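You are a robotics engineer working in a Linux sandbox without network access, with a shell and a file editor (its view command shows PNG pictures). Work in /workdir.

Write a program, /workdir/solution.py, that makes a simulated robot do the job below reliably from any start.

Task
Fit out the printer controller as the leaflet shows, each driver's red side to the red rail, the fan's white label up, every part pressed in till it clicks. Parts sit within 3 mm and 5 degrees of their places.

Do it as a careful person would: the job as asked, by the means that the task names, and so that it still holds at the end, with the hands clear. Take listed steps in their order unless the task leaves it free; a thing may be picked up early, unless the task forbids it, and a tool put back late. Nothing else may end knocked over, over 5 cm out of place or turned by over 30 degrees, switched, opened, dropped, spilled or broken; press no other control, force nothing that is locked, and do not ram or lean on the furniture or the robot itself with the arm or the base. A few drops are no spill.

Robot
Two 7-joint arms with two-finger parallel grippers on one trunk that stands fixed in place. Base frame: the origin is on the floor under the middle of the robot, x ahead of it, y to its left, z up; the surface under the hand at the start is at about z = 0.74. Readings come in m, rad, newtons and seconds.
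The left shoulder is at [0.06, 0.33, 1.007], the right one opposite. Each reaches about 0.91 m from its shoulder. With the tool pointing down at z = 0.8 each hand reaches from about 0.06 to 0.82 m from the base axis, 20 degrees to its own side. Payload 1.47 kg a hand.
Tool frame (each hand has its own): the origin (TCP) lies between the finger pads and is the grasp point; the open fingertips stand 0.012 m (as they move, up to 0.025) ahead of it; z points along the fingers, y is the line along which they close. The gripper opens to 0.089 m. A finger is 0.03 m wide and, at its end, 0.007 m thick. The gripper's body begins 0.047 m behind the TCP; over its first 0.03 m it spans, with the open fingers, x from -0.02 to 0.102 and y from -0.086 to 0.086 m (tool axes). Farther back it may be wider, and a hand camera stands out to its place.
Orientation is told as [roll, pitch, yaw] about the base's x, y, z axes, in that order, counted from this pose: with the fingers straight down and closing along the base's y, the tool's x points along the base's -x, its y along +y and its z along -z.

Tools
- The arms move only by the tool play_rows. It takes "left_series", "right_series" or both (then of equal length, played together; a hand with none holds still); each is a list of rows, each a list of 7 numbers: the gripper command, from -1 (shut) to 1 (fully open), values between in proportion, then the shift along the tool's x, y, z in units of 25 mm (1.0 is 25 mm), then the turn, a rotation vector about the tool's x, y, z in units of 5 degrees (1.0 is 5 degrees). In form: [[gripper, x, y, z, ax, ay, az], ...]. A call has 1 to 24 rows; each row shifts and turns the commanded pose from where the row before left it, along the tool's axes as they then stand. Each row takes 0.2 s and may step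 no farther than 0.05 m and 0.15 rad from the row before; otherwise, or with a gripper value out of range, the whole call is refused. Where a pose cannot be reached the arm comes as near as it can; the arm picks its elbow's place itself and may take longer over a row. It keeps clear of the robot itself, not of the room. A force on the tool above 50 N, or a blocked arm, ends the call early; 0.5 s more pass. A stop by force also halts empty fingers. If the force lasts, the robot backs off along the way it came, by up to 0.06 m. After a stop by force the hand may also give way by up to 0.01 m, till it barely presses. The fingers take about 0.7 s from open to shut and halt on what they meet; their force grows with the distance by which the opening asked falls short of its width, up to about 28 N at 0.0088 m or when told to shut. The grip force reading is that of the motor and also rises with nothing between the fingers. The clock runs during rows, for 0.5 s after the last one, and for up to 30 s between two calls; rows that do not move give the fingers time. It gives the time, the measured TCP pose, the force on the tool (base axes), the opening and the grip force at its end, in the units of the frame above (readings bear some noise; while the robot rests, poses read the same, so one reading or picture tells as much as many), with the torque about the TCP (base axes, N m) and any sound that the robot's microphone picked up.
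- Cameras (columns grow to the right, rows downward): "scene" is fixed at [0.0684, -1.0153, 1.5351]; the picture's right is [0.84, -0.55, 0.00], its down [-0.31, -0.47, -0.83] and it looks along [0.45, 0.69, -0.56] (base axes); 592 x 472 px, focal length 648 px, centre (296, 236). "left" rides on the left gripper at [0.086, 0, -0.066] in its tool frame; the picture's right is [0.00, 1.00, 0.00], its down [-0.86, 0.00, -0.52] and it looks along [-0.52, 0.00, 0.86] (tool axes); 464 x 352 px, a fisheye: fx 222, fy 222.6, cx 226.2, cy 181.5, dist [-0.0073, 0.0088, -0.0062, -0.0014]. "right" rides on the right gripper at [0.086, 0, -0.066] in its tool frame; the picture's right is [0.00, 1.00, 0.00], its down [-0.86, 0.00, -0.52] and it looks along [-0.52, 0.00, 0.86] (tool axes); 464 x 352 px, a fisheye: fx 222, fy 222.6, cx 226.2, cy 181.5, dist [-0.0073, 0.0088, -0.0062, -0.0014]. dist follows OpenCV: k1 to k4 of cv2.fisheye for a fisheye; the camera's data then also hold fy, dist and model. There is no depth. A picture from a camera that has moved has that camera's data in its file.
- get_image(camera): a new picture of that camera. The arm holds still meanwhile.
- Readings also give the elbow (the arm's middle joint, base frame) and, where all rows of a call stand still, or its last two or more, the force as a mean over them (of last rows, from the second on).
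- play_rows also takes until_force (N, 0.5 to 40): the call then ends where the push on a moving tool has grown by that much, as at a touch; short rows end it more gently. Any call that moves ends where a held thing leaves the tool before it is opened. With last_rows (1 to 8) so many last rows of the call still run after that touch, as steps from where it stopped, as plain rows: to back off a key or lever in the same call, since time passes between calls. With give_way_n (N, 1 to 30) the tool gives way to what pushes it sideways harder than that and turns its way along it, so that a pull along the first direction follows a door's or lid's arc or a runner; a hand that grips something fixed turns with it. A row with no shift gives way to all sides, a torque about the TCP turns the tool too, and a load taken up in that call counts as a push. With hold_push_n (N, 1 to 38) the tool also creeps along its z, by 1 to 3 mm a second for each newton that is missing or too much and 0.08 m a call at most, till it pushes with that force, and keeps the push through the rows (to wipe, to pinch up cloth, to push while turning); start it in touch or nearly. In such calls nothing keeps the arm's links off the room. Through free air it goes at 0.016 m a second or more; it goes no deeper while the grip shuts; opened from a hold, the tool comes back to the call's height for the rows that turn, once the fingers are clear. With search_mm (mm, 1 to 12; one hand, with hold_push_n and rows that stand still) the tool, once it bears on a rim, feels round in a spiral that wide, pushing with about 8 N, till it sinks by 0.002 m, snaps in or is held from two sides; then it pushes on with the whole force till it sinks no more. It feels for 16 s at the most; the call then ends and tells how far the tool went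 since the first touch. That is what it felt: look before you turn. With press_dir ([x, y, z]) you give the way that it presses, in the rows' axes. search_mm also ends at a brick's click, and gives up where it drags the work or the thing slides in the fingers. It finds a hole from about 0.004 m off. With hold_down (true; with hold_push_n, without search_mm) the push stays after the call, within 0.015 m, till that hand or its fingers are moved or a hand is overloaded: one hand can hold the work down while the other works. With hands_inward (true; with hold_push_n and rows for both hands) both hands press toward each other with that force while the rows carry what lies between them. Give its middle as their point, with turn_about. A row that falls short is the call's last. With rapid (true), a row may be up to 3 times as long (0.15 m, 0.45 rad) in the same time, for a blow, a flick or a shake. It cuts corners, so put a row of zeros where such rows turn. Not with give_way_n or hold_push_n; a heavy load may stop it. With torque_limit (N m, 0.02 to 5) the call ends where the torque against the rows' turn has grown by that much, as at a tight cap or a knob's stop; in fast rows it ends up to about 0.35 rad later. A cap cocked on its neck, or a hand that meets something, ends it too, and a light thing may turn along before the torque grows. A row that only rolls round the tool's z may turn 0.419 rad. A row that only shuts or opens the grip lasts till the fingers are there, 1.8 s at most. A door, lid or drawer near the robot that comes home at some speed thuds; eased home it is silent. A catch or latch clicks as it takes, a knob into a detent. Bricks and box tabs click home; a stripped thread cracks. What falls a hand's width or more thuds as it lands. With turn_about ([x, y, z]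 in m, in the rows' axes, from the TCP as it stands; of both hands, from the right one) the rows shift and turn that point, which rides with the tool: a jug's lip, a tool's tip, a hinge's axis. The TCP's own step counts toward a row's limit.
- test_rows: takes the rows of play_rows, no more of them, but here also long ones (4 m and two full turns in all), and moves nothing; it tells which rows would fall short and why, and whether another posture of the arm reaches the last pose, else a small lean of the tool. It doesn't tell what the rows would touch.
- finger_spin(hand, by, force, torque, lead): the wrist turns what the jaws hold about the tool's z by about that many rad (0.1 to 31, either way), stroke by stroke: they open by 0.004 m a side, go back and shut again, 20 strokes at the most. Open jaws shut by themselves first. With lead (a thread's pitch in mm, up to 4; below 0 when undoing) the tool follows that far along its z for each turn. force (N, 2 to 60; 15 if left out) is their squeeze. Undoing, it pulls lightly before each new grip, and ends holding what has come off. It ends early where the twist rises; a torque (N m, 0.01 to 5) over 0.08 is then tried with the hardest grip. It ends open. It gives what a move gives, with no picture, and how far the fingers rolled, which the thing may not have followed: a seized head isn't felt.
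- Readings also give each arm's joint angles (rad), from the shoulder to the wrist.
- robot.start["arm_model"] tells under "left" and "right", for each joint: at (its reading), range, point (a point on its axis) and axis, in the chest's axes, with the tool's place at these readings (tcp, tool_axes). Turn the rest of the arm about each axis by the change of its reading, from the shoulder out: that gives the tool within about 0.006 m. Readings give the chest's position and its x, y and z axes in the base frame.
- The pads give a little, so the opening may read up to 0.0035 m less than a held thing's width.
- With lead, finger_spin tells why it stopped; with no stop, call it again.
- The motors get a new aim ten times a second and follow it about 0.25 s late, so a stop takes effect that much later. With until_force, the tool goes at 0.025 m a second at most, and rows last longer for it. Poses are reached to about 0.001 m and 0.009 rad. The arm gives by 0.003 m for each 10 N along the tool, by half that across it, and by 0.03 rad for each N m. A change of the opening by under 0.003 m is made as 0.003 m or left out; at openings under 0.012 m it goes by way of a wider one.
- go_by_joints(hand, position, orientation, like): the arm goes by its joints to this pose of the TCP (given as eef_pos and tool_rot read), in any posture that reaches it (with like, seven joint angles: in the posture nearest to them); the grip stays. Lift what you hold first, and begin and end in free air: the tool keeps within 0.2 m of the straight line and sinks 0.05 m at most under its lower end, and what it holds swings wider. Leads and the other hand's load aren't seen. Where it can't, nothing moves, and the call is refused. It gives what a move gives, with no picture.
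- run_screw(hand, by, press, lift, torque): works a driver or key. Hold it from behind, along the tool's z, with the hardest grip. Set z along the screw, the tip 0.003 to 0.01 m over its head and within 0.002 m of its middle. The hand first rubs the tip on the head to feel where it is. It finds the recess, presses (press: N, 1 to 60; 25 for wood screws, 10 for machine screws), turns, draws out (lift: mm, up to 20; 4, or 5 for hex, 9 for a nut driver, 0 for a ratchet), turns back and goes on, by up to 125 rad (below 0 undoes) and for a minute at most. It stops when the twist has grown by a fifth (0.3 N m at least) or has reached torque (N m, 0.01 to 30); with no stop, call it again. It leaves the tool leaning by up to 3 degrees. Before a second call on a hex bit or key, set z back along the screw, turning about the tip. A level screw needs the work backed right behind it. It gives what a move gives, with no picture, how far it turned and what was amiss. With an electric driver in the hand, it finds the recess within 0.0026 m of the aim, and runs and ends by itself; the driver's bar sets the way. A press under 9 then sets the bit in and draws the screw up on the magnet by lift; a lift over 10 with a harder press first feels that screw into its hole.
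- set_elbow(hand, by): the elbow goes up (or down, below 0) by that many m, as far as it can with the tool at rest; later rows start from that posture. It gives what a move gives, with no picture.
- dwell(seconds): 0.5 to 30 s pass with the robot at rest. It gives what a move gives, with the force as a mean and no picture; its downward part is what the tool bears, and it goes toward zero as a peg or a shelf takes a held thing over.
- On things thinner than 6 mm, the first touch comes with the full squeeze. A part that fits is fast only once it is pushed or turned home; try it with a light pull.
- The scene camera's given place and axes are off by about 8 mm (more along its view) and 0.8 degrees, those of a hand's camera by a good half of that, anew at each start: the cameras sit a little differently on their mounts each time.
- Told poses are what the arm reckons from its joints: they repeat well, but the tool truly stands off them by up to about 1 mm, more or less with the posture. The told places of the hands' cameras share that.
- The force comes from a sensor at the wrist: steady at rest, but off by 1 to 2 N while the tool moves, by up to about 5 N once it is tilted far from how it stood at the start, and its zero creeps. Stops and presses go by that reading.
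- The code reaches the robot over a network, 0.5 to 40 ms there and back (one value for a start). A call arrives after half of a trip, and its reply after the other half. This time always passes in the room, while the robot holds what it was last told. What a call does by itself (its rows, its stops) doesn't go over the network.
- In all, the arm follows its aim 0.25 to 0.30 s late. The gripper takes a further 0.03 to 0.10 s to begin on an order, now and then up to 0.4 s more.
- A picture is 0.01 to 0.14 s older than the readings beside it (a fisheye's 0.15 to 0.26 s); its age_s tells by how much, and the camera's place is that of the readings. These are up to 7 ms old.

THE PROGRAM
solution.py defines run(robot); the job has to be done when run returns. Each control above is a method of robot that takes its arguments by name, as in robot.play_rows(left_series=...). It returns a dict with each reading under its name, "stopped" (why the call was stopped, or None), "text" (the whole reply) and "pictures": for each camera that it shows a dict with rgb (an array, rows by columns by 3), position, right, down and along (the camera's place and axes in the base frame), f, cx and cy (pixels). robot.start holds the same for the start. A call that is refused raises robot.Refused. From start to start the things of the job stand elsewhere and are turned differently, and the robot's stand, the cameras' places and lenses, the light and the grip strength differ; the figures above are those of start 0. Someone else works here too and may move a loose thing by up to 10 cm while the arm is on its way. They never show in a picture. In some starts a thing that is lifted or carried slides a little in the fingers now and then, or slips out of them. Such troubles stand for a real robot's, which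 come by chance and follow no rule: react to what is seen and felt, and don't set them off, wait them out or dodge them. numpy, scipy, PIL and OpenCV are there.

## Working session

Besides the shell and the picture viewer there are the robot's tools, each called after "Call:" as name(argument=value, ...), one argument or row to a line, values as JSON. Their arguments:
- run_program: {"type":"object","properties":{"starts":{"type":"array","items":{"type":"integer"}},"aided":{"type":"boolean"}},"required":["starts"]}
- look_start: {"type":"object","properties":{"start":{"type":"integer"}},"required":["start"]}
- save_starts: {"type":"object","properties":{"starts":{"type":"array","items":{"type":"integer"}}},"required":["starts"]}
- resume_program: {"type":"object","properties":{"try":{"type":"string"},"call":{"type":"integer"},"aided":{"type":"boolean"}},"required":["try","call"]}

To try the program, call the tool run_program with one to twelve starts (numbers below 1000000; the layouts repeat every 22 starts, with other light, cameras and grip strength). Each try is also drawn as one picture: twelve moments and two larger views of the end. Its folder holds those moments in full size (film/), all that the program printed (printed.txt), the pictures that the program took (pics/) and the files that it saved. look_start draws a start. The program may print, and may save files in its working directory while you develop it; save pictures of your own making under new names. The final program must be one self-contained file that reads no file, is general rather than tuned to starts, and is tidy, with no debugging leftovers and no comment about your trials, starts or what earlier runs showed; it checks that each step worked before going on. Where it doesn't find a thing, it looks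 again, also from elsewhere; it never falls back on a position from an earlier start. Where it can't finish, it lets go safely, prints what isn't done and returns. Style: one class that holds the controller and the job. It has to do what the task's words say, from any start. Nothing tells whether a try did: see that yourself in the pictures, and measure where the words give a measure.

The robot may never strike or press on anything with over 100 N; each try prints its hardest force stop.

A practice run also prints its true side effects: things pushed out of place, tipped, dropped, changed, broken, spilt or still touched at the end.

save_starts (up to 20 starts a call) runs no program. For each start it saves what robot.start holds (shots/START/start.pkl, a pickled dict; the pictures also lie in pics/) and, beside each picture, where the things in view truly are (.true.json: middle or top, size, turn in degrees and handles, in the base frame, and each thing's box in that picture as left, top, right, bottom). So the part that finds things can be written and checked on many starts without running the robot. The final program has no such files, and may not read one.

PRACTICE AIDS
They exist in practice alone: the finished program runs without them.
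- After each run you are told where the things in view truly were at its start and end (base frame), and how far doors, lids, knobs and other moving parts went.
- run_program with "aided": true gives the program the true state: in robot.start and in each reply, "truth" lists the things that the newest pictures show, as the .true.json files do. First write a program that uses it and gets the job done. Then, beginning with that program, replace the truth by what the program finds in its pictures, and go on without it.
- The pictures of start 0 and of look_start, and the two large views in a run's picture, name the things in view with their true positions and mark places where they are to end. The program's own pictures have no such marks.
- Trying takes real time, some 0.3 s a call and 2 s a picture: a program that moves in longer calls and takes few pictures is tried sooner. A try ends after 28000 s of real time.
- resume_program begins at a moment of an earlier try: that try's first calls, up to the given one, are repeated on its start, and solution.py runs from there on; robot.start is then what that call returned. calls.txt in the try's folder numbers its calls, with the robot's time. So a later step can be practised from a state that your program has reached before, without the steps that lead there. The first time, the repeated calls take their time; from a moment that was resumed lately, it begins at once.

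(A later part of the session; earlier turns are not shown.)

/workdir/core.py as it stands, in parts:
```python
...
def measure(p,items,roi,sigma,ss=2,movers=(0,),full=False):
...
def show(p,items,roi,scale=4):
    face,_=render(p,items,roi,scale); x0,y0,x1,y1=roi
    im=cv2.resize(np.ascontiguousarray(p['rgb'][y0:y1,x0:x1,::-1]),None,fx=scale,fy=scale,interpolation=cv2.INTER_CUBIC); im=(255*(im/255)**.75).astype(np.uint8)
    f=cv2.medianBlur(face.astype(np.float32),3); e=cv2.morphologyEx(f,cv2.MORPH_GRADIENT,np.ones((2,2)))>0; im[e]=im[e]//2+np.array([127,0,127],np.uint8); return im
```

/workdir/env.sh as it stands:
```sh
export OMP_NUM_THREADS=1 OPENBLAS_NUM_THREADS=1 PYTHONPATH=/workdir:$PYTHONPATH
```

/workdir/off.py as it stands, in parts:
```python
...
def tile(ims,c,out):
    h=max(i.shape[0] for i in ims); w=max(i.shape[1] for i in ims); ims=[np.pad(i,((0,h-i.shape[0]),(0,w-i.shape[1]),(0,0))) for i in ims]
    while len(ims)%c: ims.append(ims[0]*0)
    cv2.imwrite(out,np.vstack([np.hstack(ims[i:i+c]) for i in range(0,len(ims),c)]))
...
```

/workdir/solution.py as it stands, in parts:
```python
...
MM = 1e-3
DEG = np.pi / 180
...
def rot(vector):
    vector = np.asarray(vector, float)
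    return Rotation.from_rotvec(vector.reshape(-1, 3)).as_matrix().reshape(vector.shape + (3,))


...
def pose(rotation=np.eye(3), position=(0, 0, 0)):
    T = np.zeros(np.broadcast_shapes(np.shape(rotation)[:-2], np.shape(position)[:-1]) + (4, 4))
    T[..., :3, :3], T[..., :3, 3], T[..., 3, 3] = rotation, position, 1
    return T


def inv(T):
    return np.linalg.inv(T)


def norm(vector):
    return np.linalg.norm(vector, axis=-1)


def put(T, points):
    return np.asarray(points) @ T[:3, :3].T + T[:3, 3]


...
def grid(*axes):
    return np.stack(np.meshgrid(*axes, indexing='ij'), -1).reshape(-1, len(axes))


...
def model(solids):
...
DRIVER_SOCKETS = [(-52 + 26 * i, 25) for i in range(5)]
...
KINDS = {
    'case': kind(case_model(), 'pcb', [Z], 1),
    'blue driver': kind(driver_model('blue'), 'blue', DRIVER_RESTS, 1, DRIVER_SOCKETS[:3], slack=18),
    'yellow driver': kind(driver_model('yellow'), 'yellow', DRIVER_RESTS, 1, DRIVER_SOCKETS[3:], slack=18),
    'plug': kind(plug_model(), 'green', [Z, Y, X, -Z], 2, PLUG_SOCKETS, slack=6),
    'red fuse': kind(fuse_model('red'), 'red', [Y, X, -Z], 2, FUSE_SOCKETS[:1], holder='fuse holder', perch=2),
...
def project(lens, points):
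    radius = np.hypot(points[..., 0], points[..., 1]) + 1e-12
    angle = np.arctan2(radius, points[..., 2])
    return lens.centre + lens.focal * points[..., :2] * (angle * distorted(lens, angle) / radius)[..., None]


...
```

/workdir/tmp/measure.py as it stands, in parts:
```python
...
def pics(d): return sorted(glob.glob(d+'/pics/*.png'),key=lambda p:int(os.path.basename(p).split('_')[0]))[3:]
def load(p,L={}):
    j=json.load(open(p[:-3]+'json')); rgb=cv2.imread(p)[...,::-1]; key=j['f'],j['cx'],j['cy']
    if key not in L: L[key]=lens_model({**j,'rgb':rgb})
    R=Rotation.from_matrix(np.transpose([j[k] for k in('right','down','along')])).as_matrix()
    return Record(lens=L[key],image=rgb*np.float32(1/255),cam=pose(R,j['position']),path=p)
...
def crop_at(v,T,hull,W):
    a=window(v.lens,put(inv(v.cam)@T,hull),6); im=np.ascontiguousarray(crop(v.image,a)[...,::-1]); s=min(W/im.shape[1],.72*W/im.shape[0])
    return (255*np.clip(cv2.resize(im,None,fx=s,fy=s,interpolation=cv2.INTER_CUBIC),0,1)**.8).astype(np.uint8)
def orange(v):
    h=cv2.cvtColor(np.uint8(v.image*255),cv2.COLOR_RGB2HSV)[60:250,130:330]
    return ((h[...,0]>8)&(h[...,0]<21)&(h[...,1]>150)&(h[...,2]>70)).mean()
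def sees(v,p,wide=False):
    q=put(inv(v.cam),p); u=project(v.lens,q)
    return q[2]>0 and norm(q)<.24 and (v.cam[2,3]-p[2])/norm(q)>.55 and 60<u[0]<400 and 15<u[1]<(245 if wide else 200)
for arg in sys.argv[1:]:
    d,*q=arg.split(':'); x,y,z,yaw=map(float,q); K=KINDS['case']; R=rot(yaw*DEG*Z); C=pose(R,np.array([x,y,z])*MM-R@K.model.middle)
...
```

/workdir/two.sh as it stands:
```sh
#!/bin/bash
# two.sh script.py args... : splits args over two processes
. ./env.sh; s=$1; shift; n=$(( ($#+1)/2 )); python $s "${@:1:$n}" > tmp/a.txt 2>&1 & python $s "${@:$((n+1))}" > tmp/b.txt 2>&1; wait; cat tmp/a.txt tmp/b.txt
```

Call:
run_program(
  starts=[444,447,448,449,452,453,455,459,460,461],
  aided=false,
)

```text
start 444: the program ran to its end; ended at 1583 s after 960 calls; force stops 0; side effects: none; picture: runs/025_start444/film.png
truly, at the start (base frame, m): controller case middle [0.599, 0.01, 0.762], turned -90.0 degrees; driver module middle [0.766, -0.196, 0.76], turned 149.0 degrees; driver module middle [0.494, -0.151, 0.748], turned -73.0 degrees; driver module middle [0.698, -0.311, 0.76], turned -8.0 degrees; driver module middle [0.478, 0.097, 0.748], turned 63.0 degrees; driver module middle [0.616, -0.296, 0.76], turned 180.0 degrees; terminal plug middle [0.722, -0.204, 0.758], turned 109.0 degrees; terminal plug middle [0.818, -0.127, 0.75], turned 1.0 degrees; terminal plug middle [0.723, -0.171, 0.758], turned -4.0 degrees; flat fuse middle [0.5, 0.073, 0.743], turned -69.0 degrees; flat fuse middle [0.505, 0.281, 0.743], turned -170.0 degrees; wifi module middle [0.554, 0.245, 0.767], turned -90.0 degrees; controller lid middle [0.705, 0.261, 0.774], turned -161.0 degrees; lid fan middle [0.722, 0.073, 0.762], turned 75.0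 degrees; controller kit board middle [0.659, 0.01, 0.75], turned -90.0 degrees
truly, at the end (base frame, m): controller case middle [0.6, 0.01, 0.762], turned -90.0 degrees; controller lid middle [0.6, 0.01, 0.788], turned -90.0 degrees; lid fan middle [0.6, 0.01, 0.809], turned 0.0 degrees
All parts are fitted.

start 447: the program ran to its end; ended at 1723 s after 1075 calls; force stops 0; side effects: none; picture: runs/025_start447/film.png
truly, at the start (base frame, m): controller case middle [0.549, -0.04, 0.762], turned -90.0 degrees; driver module middle [0.658, -0.368, 0.76], turned -157.0 degrees; driver module middle [0.411, -0.07, 0.748], turned 156.0 degrees; driver module middle [0.599, -0.362, 0.76], turned -5.0 degrees; driver module middle [0.458, -0.059, 0.753], turned -174.0 degrees; driver module middle [0.643, -0.327, 0.76], turned -20.0 degrees; terminal plug middle [0.738, -0.237, 0.758], turned -139.0 degrees; terminal plug middle [0.535, -0.343, 0.758], turned 87.0 degrees; terminal plug middle [0.5, -0.317, 0.758], turned 71.0 degrees; flat fuse middle [0.424, 0.11, 0.743], turned 47.0 degrees; flat fuse middle [0.508, 0.243, 0.755], turned 42.0 degrees; wifi module middle [0.504, 0.195, 0.767], turned -90.0 degrees; controller lid middle [0.66, 0.158, 0.774], turned 57.0 degrees; lid fan middle [0.665, 0.002, 0.762], turned -139.0 degrees; controller kit board middle [0.609, -0.04, 0.75], turned -90.0 degrees
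truly, at the end (base frame, m): controller case middle [0.549, -0.041, 0.762], turned -90.0 degrees; controller lid middle [0.549, -0.041, 0.788], turned -90.0 degrees; lid fan middle [0.549, -0.041, 0.809], turned -180.0 degrees; microfibre cloth middle [0.608, -0.513, 0.76], its own corners [[0.596, -0.498, 0.741], [0.553, -0.582, 0.741], [0.68, -0.527, 0.741], [0.673, -0.41, 0.741]], 22% lying open
All parts are fitted.

start 448: the program ran to its end; ended at 1601 s after 992 calls; force stops 0; side effects: none; picture: runs/025_start448/film.png
truly, at the start (base frame, m): controller case middle [0.649, -0.04, 0.762], turned -90.0 degrees; driver module middle [0.733, -0.329, 0.76], turned 7.0 degrees; driver module middle [0.5, -0.212, 0.748], turned -138.0 degrees; driver module middle [0.769, -0.328, 0.76], turned 47.0 degrees; driver module middle [0.545, -0.096, 0.748], turned -88.0 degrees; driver module middle [0.826, -0.236, 0.76], turned 97.0 degrees; terminal plug middle [0.772, -0.185, 0.758], turned 33.0 degrees; terminal plug middle [0.7, -0.279, 0.758], turned -72.0 degrees; terminal plug middle [0.604, -0.325, 0.758], turned 50.0 degrees; flat fuse middle [0.545, -0.13, 0.743], turned -126.0 degrees; flat fuse middle [0.518, 0.097, 0.743], turned -180.0 degrees; wifi module middle [0.604, 0.195, 0.767], turned -90.0 degrees; controller lid middle [0.751, 0.195, 0.774], turned 45.0 degrees; lid fan middle [0.8, -0.112, 0.762], turned 14.0 degrees; microfibre cloth middle [0.708, -0.513, 0.76], its own corners [[0.696, -0.498, 0.741], [0.653, -0.583, 0.741], [0.78, -0.527, 0.741], [0.773, -0.41, 0.741]], 22% lying open; controller kit board middle [0.709, -0.04, 0.75], turned -90.0 degrees
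truly, at the end (base frame, m): controller case middle [0.504, -0.019, 0.75], turned -90.0 degrees; terminal plug middle [0.477, -0.013, 0.763], turned 90.0 degrees; controller lid middle [0.504, -0.019, 0.776], turned -90.0 degrees; lid fan middle [0.504, -0.019, 0.797], turned 91.0 degrees
All parts are fitted.

start 449: the program ran to its end; ended at 1402 s after 848 calls; force stops 0; side effects: none; picture: runs/025_start449/film.png
truly, at the start (base frame, m): controller case middle [0.549, -0.006, 0.762], turned -112.0 degrees; driver module middle [0.652, -0.311, 0.76], turned -62.0 degrees; driver module middle [0.416, -0.149, 0.748], turned -154.0 degrees; driver module middle [0.694, -0.261, 0.76], turned 19.0 degrees; driver module middle [0.43, 0.04, 0.748], turned 13.0 degrees; driver module middle [0.677, -0.16, 0.76], turned 100.0 degrees; terminal plug middle [0.717, -0.149, 0.758], turned 110.0 degrees; terminal plug middle [0.595, -0.146, 0.758], turned -22.0 degrees; terminal plug middle [0.588, -0.217, 0.758], turned -66.0 degrees; flat fuse middle [0.526, -0.16, 0.755], turned 108.0 degrees; flat fuse middle [0.546, 0.154, 0.755], turned -72.0 degrees; wifi module middle [0.499, 0.245, 0.767], turned -90.0 degrees; controller lid middle [0.661, 0.214, 0.774], turned -167.0 degrees; lid fan middle [0.731, 0.02, 0.762], turned -20.0 degrees; controller kit board middle [0.606, 0.01, 0.75], turned -90.0 degrees
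truly, at the end (base frame, m): controller case middle [0.55, -0.007, 0.762], turned -112.0 degrees; controller lid middle [0.55, -0.007, 0.788], turned 68.0 degrees; lid fan middle [0.55, -0.007, 0.809], turned -22.0 degrees; microfibre cloth middle [0.608, -0.463, 0.76], its own corners [[0.596, -0.448, 0.741], [0.553, -0.532, 0.741], [0.68, -0.477, 0.741], [0.673, -0.36, 0.741]], 22% lying open
All parts are fitted.

start 452: the program ran to its end; ended at 1521 s after 970 calls; force stops 0; side effects: none; picture: runs/025_start452/film.png
truly, at the start (base frame, m): controller case middle [0.584, 0.001, 0.762], turned 5.0 degrees; driver module middle [0.657, -0.338, 0.748], turned -92.0 degrees; driver module middle [0.52, -0.108, 0.76], turned -115.0 degrees; driver module middle [0.747, -0.261, 0.76], turned -32.0 degrees; driver module middle [0.492, -0.178, 0.748], turned 40.0 degrees; driver module middle [0.542, -0.293, 0.76], turned -59.0 degrees; terminal plug middle [0.78, -0.212, 0.758], turned -46.0 degrees; terminal plug middle [0.659, -0.187, 0.758], turned 115.0 degrees; terminal plug middle [0.732, -0.194, 0.758], turned 14.0 degrees; flat fuse middle [0.574, 0.148, 0.755], turned 85.0 degrees; flat fuse middle [0.463, -0.025, 0.743], turned -159.0 degrees; wifi module middle [0.554, 0.245, 0.767], turned -90.0 degrees; controller lid middle [0.708, 0.19, 0.774], turned 87.0 degrees; lid fan middle [0.715, -0.025, 0.762], turned 105.0 degrees; controller kit board middle [0.659, 0.01, 0.75], turned -90.0 degrees
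truly, at the end (base frame, m): controller case middle [0.6, 0.008, 0.762], turned 5.0 degrees; controller lid middle [0.6, 0.008, 0.788], turned 5.0 degrees; lid fan middle [0.6, 0.008, 0.809], turned 95.0 degrees
All parts are fitted.

start 453: the program ran to its end; ended at 1354 s after 837 calls; force stops 0; side effects: none; picture: runs/025_start453/film.png
truly, at the start (base frame, m): controller case middle [0.568, 0.0, 0.762], turned -94.0 degrees; driver module middle [0.734, -0.259, 0.76], turned 73.0 degrees; driver module middle [0.556, -0.218, 0.76], turned 77.0 degrees; driver module middle [0.66, -0.235, 0.76], turned -137.0 degrees; driver module middle [0.476, 0.026, 0.748], turned 164.0 degrees; driver module middle [0.735, -0.223, 0.76], turned -91.0 degrees; terminal plug middle [0.553, -0.264, 0.758], turned -56.0 degrees; terminal plug middle [0.618, -0.185, 0.758], turned -120.0 degrees; terminal plug middle [0.639, -0.127, 0.758], turned 98.0 degrees; flat fuse middle [0.537, -0.142, 0.755], turned -133.0 degrees; flat fuse middle [0.52, 0.216, 0.755], turned 115.0 degrees; wifi module middle [0.554, 0.245, 0.767], turned -90.0 degrees; controller lid middle [0.739, 0.266, 0.774], turned -78.0 degrees; lid fan middle [0.785, 0.029, 0.762], turned 121.0 degrees; controller kit board middle [0.659, 0.01, 0.75], turned -90.0 degrees
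truly, at the end (base frame, m): controller case middle [0.569, 0.0, 0.762], turned -94.0 degrees; controller lid middle [0.569, 0.0, 0.788], turned -94.0 degrees; lid fan middle [0.569, 0.0, 0.809], turned 86.0 degrees
All parts are fitted.

start 455: the program ran to its end; ended at 1397 s after 867 calls; force stops 0; side effects: none; picture: runs/025_start455/film.png
truly, at the start (base frame, m): controller case middle [0.549, -0.04, 0.762], turned -90.0 degrees; driver module middle [0.551, -0.396, 0.75], turned -104.0 degrees; driver module middle [0.452, -0.285, 0.748], turned 29.0 degrees; driver module middle [0.733, -0.181, 0.76], turned -3.0 degrees; driver module middle [0.401, -0.057, 0.748], turned -169.0 degrees; driver module middle [0.529, -0.329, 0.76], turned -125.0 degrees; terminal plug middle [0.721, -0.265, 0.758], turned -2.0 degrees; terminal plug middle [0.662, -0.381, 0.751], turned -167.0 degrees; terminal plug middle [0.741, -0.223, 0.758], turned 28.0 degrees; flat fuse middle [0.547, 0.106, 0.755], turned -31.0 degrees; flat fuse middle [0.477, 0.092, 0.755], turned 75.0 degrees; wifi module middle [0.504, 0.195, 0.767], turned -90.0 degrees; controller lid middle [0.606, 0.213, 0.774], turned -179.0 degrees; lid fan middle [0.636, 0.105, 0.762], turned -21.0 degrees; controller kit board middle [0.609, -0.04, 0.75], turned -90.0 degrees
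truly, at the end (base frame, m): controller case middle [0.549, -0.04, 0.762], turned -90.0 degrees; controller lid middle [0.549, -0.04, 0.788], turned 90.0 degrees; lid fan middle [0.549, -0.04, 0.809], turned -90.0 degrees; microfibre cloth middle [0.608, -0.513, 0.76], its own corners [[0.596, -0.498, 0.741], [0.553, -0.582, 0.741], [0.68, -0.527, 0.741], [0.673, -0.41, 0.741]], 22% lying open
All parts are fitted.

start 459: the program ran to its end; ended at 1454 s after 888 calls; force stops 0; side effects: none; picture: runs/025_start459/film.png
truly, at the start (base frame, m): controller case middle [0.599, -0.09, 0.762], turned -90.0 degrees; driver module middle [0.769, -0.36, 0.76], turned 173.0 degrees; driver module middle [0.49, -0.164, 0.748], turned 172.0 degrees; driver module middle [0.641, -0.219, 0.76], turned 146.0 degrees; driver module middle [0.466, -0.166, 0.748], turned 77.0 degrees; driver module middle [0.615, -0.4, 0.76], turned 99.0 degrees; terminal plug middle [0.697, -0.349, 0.758], turned 15.0 degrees; terminal plug middle [0.814, -0.226, 0.749], turned -72.0 degrees; terminal plug middle [0.735, -0.252, 0.758], turned -48.0 degrees; flat fuse middle [0.498, -0.071, 0.75], turned 87.0 degrees; flat fuse middle [0.572, 0.041, 0.755], turned -29.0 degrees; wifi module middle [0.554, 0.145, 0.767], turned -90.0 degrees; controller lid middle [0.713, 0.13, 0.774], turned 47.0 degrees; lid fan middle [0.788, -0.014, 0.762], turned 62.0 degrees; controller kit board middle [0.659, -0.09, 0.75], turned -90.0 degrees
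truly, at the end (base frame, m): controller case middle [0.599, -0.09, 0.762], turned -90.0 degrees; driver module middle [0.624, -0.038, 0.775], turned -90.0 degrees; driver module middle [0.624, -0.064, 0.775], turned -90.0 degrees; controller lid middle [0.599, -0.09, 0.788], turned -90.0 degrees; lid fan middle [0.599, -0.09, 0.809], turned 90.0 degrees; microfibre cloth middle [0.658, -0.563, 0.76], its own corners [[0.646, -0.548, 0.741], [0.603, -0.633, 0.741], [0.73, -0.577, 0.741], [0.723, -0.46, 0.741]], 22% lying open
All parts are fitted.

start 460: the program ran to its end; ended at 1272 s after 801 calls; force stops 0; side effects: none; picture: runs/025_start460/film.png
truly, at the start (base frame, m): controller case middle [0.603, 0.017, 0.762], turned -91.0 degrees; driver module middle [0.786, -0.137, 0.76], turned 51.0 degrees; driver module middle [0.497, -0.051, 0.75], turned -164.0 degrees; driver module middle [0.731, -0.283, 0.76], turned -176.0 degrees; driver module middle [0.484, 0.153, 0.748], turned 57.0 degrees; driver module middle [0.634, -0.356, 0.751], turned 85.0 degrees; terminal plug middle [0.742, -0.243, 0.758], turned -85.0 degrees; terminal plug middle [0.695, -0.274, 0.758], turned -2.0 degrees; terminal plug middle [0.724, -0.145, 0.758], turned 8.0 degrees; flat fuse middle [0.462, 0.046, 0.743], turned -53.0 degrees; flat fuse middle [0.535, 0.185, 0.755], turned 54.0 degrees; wifi module middle [0.564, 0.253, 0.767], turned -91.0 degrees; controller lid middle [0.657, 0.21, 0.774], turned 98.0 degrees; lid fan middle [0.769, 0.009, 0.762], turned -18.0 degrees; controller kit board middle [0.663, 0.016, 0.75], turned -91.0 degrees
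truly, at the end (base frame, m): controller case middle [0.603, 0.017, 0.762], turned -91.0 degrees; controller lid middle [0.603, 0.017, 0.788], turned 89.0 degrees; lid fan middle [0.603, 0.017, 0.809], turned -1.0 degrees
All parts are fitted.

start 461: the program ran to its end; ended at 1568 s after 945 calls; force stops 0; side effects: none; picture: runs/025_start461/film.png
truly, at the start (base frame, m): controller case middle [0.646, -0.043, 0.762], turned -88.0 degrees; driver module middle [0.6, -0.316, 0.76], turned 42.0 degrees; driver module middle [0.608, -0.188, 0.76], turned 76.0 degrees; driver module middle [0.727, -0.308, 0.76], turned -31.0 degrees; driver module middle [0.52, -0.119, 0.748], turned -114.0 degrees; driver module middle [0.753, -0.39, 0.748], turned -84.0 degrees; terminal plug middle [0.782, -0.213, 0.758], turned 137.0 degrees; terminal plug middle [0.66, -0.36, 0.758], turned 113.0 degrees; terminal plug middle [0.818, -0.23, 0.758], turned 43.0 degrees; flat fuse middle [0.567, -0.013, 0.755], turned -49.0 degrees; flat fuse middle [0.577, 0.264, 0.755], turned 141.0 degrees; wifi module middle [0.593, 0.19, 0.767], turned -88.0 degrees; controller lid middle [0.73, 0.211, 0.774], turned 48.0 degrees; lid fan middle [0.83, 0.066, 0.762], turned 164.0 degrees
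truly, at the end (base frame, m): controller case middle [0.5, -0.043, 0.75], turned -89.0 degrees; controller lid middle [0.5, -0.043, 0.776], turned 91.0 degrees; lid fan middle [0.5, -0.043, 0.797], turned -89.0 degrees
All parts are fitted.
```

```bash
cd /workdir; . ./env.sh; cmp solution.py tmp/clean_v6.py && echo same
A=""; for s in 444:600:10:762:-90 447:549:-41:762:-90 448:504:-19:750:-90 449:550:-7:762:-112 452:600:8:762:5 453:569:0:762:-94 455:549:-40:762:-90 459:599:-90:762:-90 460:603:17:762:-91 461:500:-43:750:-89; do A="$A 025_start$s"; done; timeout 500 ./two.sh tmp/measure.py $A
python - <<'E'
from off import *
tile([cv2.imread(p) for p in sorted(glob.glob('tmp/m_025_*_a.png'))],4,'tmp/show.png'); tile([cv2.imread(p) for p in sorted(glob.glob('tmp/m_025_*_b.png'))],5,'tmp/show2.png')
E
cat > tmp/drops.py <<'E'
import sys,glob,os,json,numpy as np
for run in sys.argv[1:]:
    out=[]
    for d in sorted(glob.glob('runs/%s_start*'%run)):
        P=sorted(glob.glob(d+'/pics/*.json'),key=lambda p:int(os.path.basename(p).split('_')[0])); P=[p for p in P if 'true' not in p][3:]
        J=[json.load(open(p)) for p in P]; at=lambda j,r:np.array(j['position'])+r*(-.12*np.array(j['down'])+.993*np.array(j['along'])); hits=[]
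        for i in range(8,len(J)-1):
            if any(abs(at(J[i],.26+a)[2]-.74)<.009 and abs(at(J[i+1],.2+b)[2]-.74)<.009 and np.linalg.norm(at(J[i],.26+a)-at(J[i+1],.2+b))<.018 for a in(0,.03,.07) for b in(0,.03,.07)) and i-1 not in hits: hits.append(i)
        log=d+'/log.txt'; out.append('%s:%d%s'%(d[-3:],len(hits),'/%d'%open(log).read().count('DROPPED') if os.path.exists(log) else ''))
    print(run,' '.join(out))
E
python tmp/drops.py 020 023 025
```

```text
same
025_start444 951_left.png mm [ 0.7  0.3  0.2  0.3  0.2 -0.7 -0.3 -0.6 -0.1 -0.3  0.7] max deg 2.7
025_start447 1035_right.png mm [-0.3 -0.1 -0.8 -0.3 -0.1 -1.5 -1.1 -1.1  0.5  0.8  0.6] max deg 2.3
025_start448 960_left.png mm [-0.1  0.4  0.2  0.1  0.1 -0.8  0.7 -0.9  0.4  0.4 -0.2] max deg 1.9
025_start449 812_left.png mm [ 0.1  0.2  0.7  0.8 -0.7 -1.8  0.9 -0.6  0.4  0.1 -0.4] max deg 1.9
025_start452 942_left.png mm [0.6 1.7 0.8 0.1 1.2 1.8 1.4 0.9 2.6 1.2 0.8] max deg 1.4
025_start453 804_left.png mm [-0.7  0.3 -0.6  0.6  1.3 -0.9  2.2  0.1  2.6  0.6  0.8] max deg 1.4
025_start455 855_right.png mm [-0.4 -0.1 -0.5 -0.6  0.1 -1.2 -0.9 -1.6  0.5  0.7  0.5] max deg 4.1
025_start459 855_right.png mm [-1.5 -1.6 -1.6  0.1  0.3 -1.6 -1.8 -1.6  0.   0.8 -0.2] max deg 1.7
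025_start460 770_left.png mm [-0.4 -0.4 -0.2 -1.9  0.8 -1.  -1.1 -1.8 -1.   0.6  0.1] max deg 2.8
025_start461 915_left.png mm [-0.2 -0.1 -0.1  0.  -0.3 -0.6  0.5 -0.3  0.1 -0.1 -0.6] max deg 2.2
020 203:0/0 205:0/0 207:0/0 209:0/0 211:2/2 213:0/0 214:1/1 215:0/0 216:0/0 217:1/1 218:0/0 219:1/1
023 418:0 419:2 420:2 421:1 423:0 424:0 428:0 429:0 432:0 434:1 435:3 436:3
025 444:3 447:2 448:0 449:0 452:1 453:0 455:0 459:1 460:0 461:0
```

View /workdir/tmp/show.png

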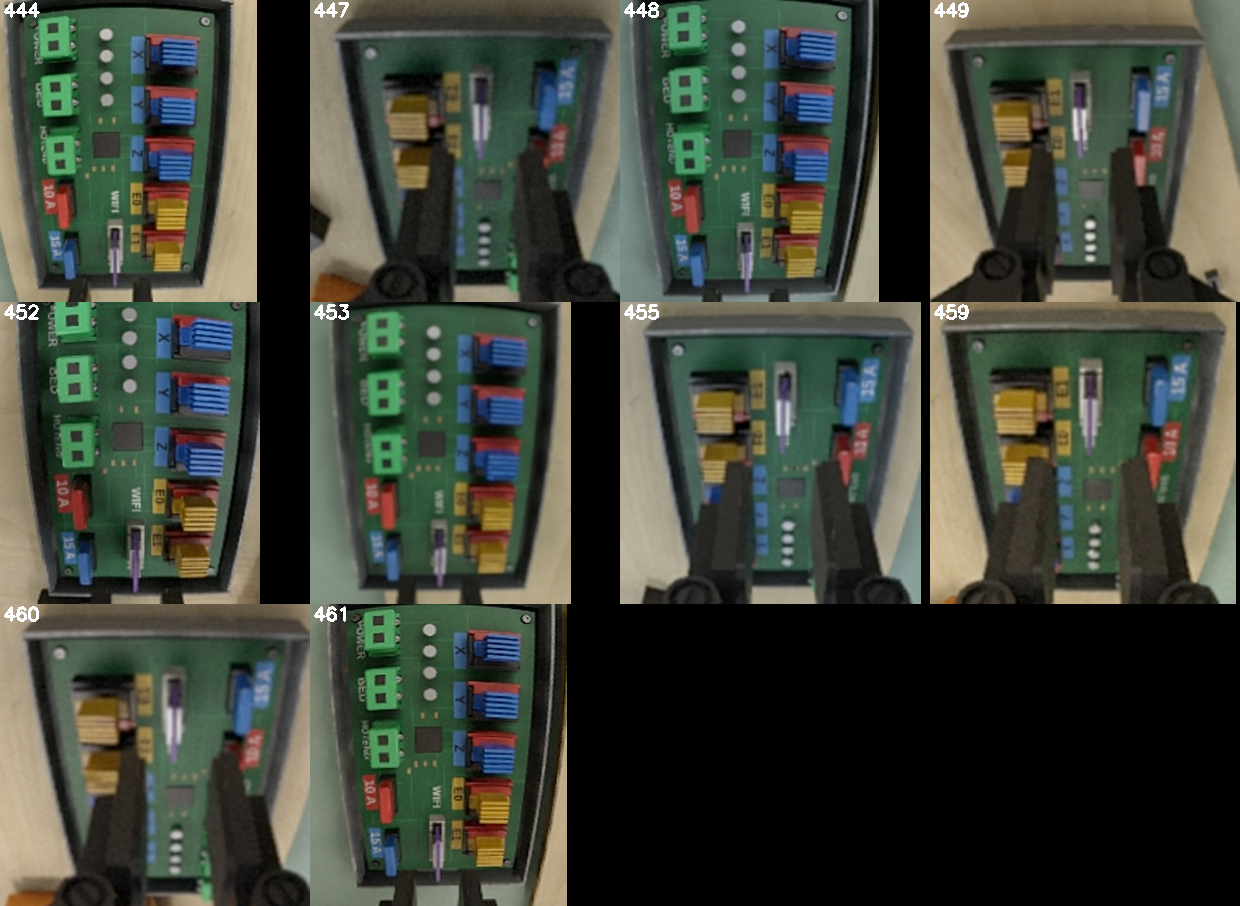

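View /workdir/tmp/show2.png

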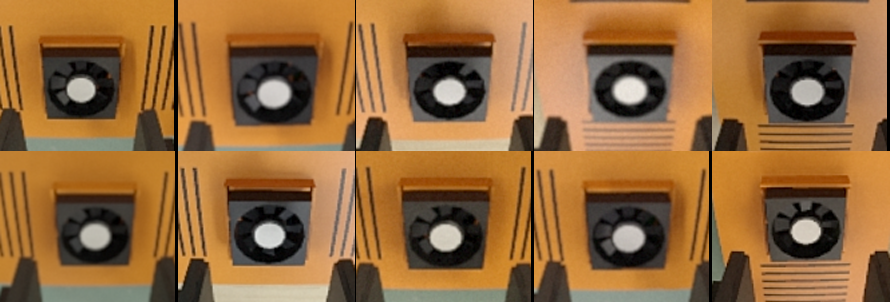

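```bash
cd /workdir; . ./env.sh; cat > tmp/reds.py <<'E'
src=open('tmp/measure.py').read(); exec(src[:src.index('for arg in sys.argv')])
K=KINDS['case']; ims=[]
for arg in '023_start418:610:-120:762:-21 023_start421:553:-71:762:12 023_start423:549:-40:762:-90 023_start424:350:-5:750:163 023_start428:553:-23:762:-4 023_start435:465:-7:750:3 025_start447:549:-41:762:-90 025_start449:550:-7:762:-112 025_start455:549:-40:762:-90 025_start459:599:-90:762:-90 025_start460:603:17:762:-91'.split():
    d,*q=arg.split(':'); x,y,z,yaw=map(float,q); R=rot(yaw*DEG*Z); C=pose(R,np.array([x,y,z])*MM-R@K.model.middle)
    pts=put(C,np.array([(*s,12) for s in DRIVER_SOCKETS[:3]])*MM); V=[load(p) for p in pics('runs/'+d)[-95:]]
    def blue(v):
        u=project(v.lens,put(inv(v.cam),pts+.008*Z)).astype(int); c=v.image[u[:,1],u[:,0]]; return (c[:,2]>1.3*c[:,0]).all()
    ok=[v for v in V if all(sees(v,p) for p in pts) and orange(v)<.15 and blue(v)]
    v=min(ok,key=lambda v:abs(put(inv(C),v.cam[:3,3])[0]+.026)+.5*norm(v.cam[:3,3]-pts[1]))
    im=crop_at(v,C,grid([-.068,-.026,.016],[.01,.04],[0,.024]),400); cv2.putText(im,d[-3:],(3,16),0,.6,(255,255,255),2); ims.append(im)
tile(ims,3,'tmp/show.png')
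E
python tmp/reds.py; echo ---; grep -nE "open\(|pickle|truth|aided|note\(|import |print\(|start [0-9]|trial\b|TODO|sleep" solution.py; grep -c "^class " solution.py; grep -n "^ *#" solution.py | cut -c1-120; awk 'length>140' solution.py | wc -l; cmp solution.py runs/025_start461/solution.py && echo "identical to the tested file"
```

```text
---
7:import functools
8:import itertools
9:from types import SimpleNamespace as Record
11:import cv2
12:import numpy as np
13:from scipy.spatial.transform import Rotation
1809:            print('Not fitted: ' + ', '.join(name for name, _ in jobs) if jobs else 'All parts are fitted.')
1
22:# ---------------------------------------------------------------- poses
99:# ---------------------------------------------------------------- arms
151:# ---------------------------------------------------------------- shapes of the kit and the hand
352:# ---------------------------------------------------------------- drawing models into fisheye pictures
497:# ---------------------------------------------------------------- colours
543:# ---------------------------------------------------------------- grasps
633:# ---------------------------------------------------------------- the robot and the job
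701:    # ------------------------------------------------------------ moving
798:    # ------------------------------------------------------------ taking pictures
882:    # ------------------------------------------------------------ finding things
1258:    # ------------------------------------------------------------ planning
1465:    # ------------------------------------------------------------ handling
1672:    # ------------------------------------------------------------ the case
1771:    # ------------------------------------------------------------ the job
3
identical to the tested file
```

View /workdir/tmp/show.png

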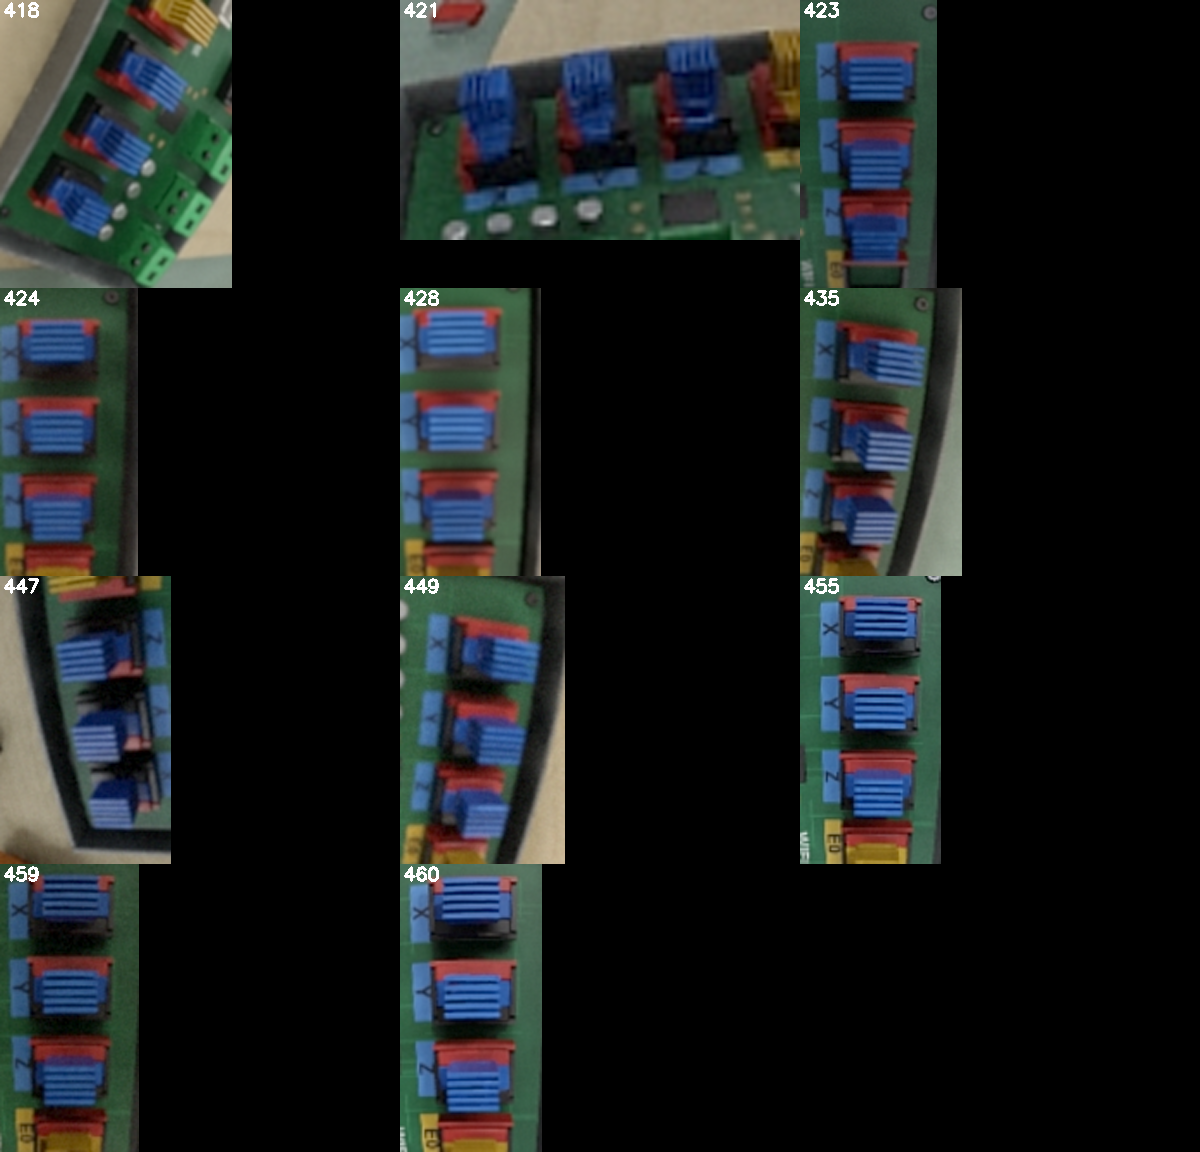

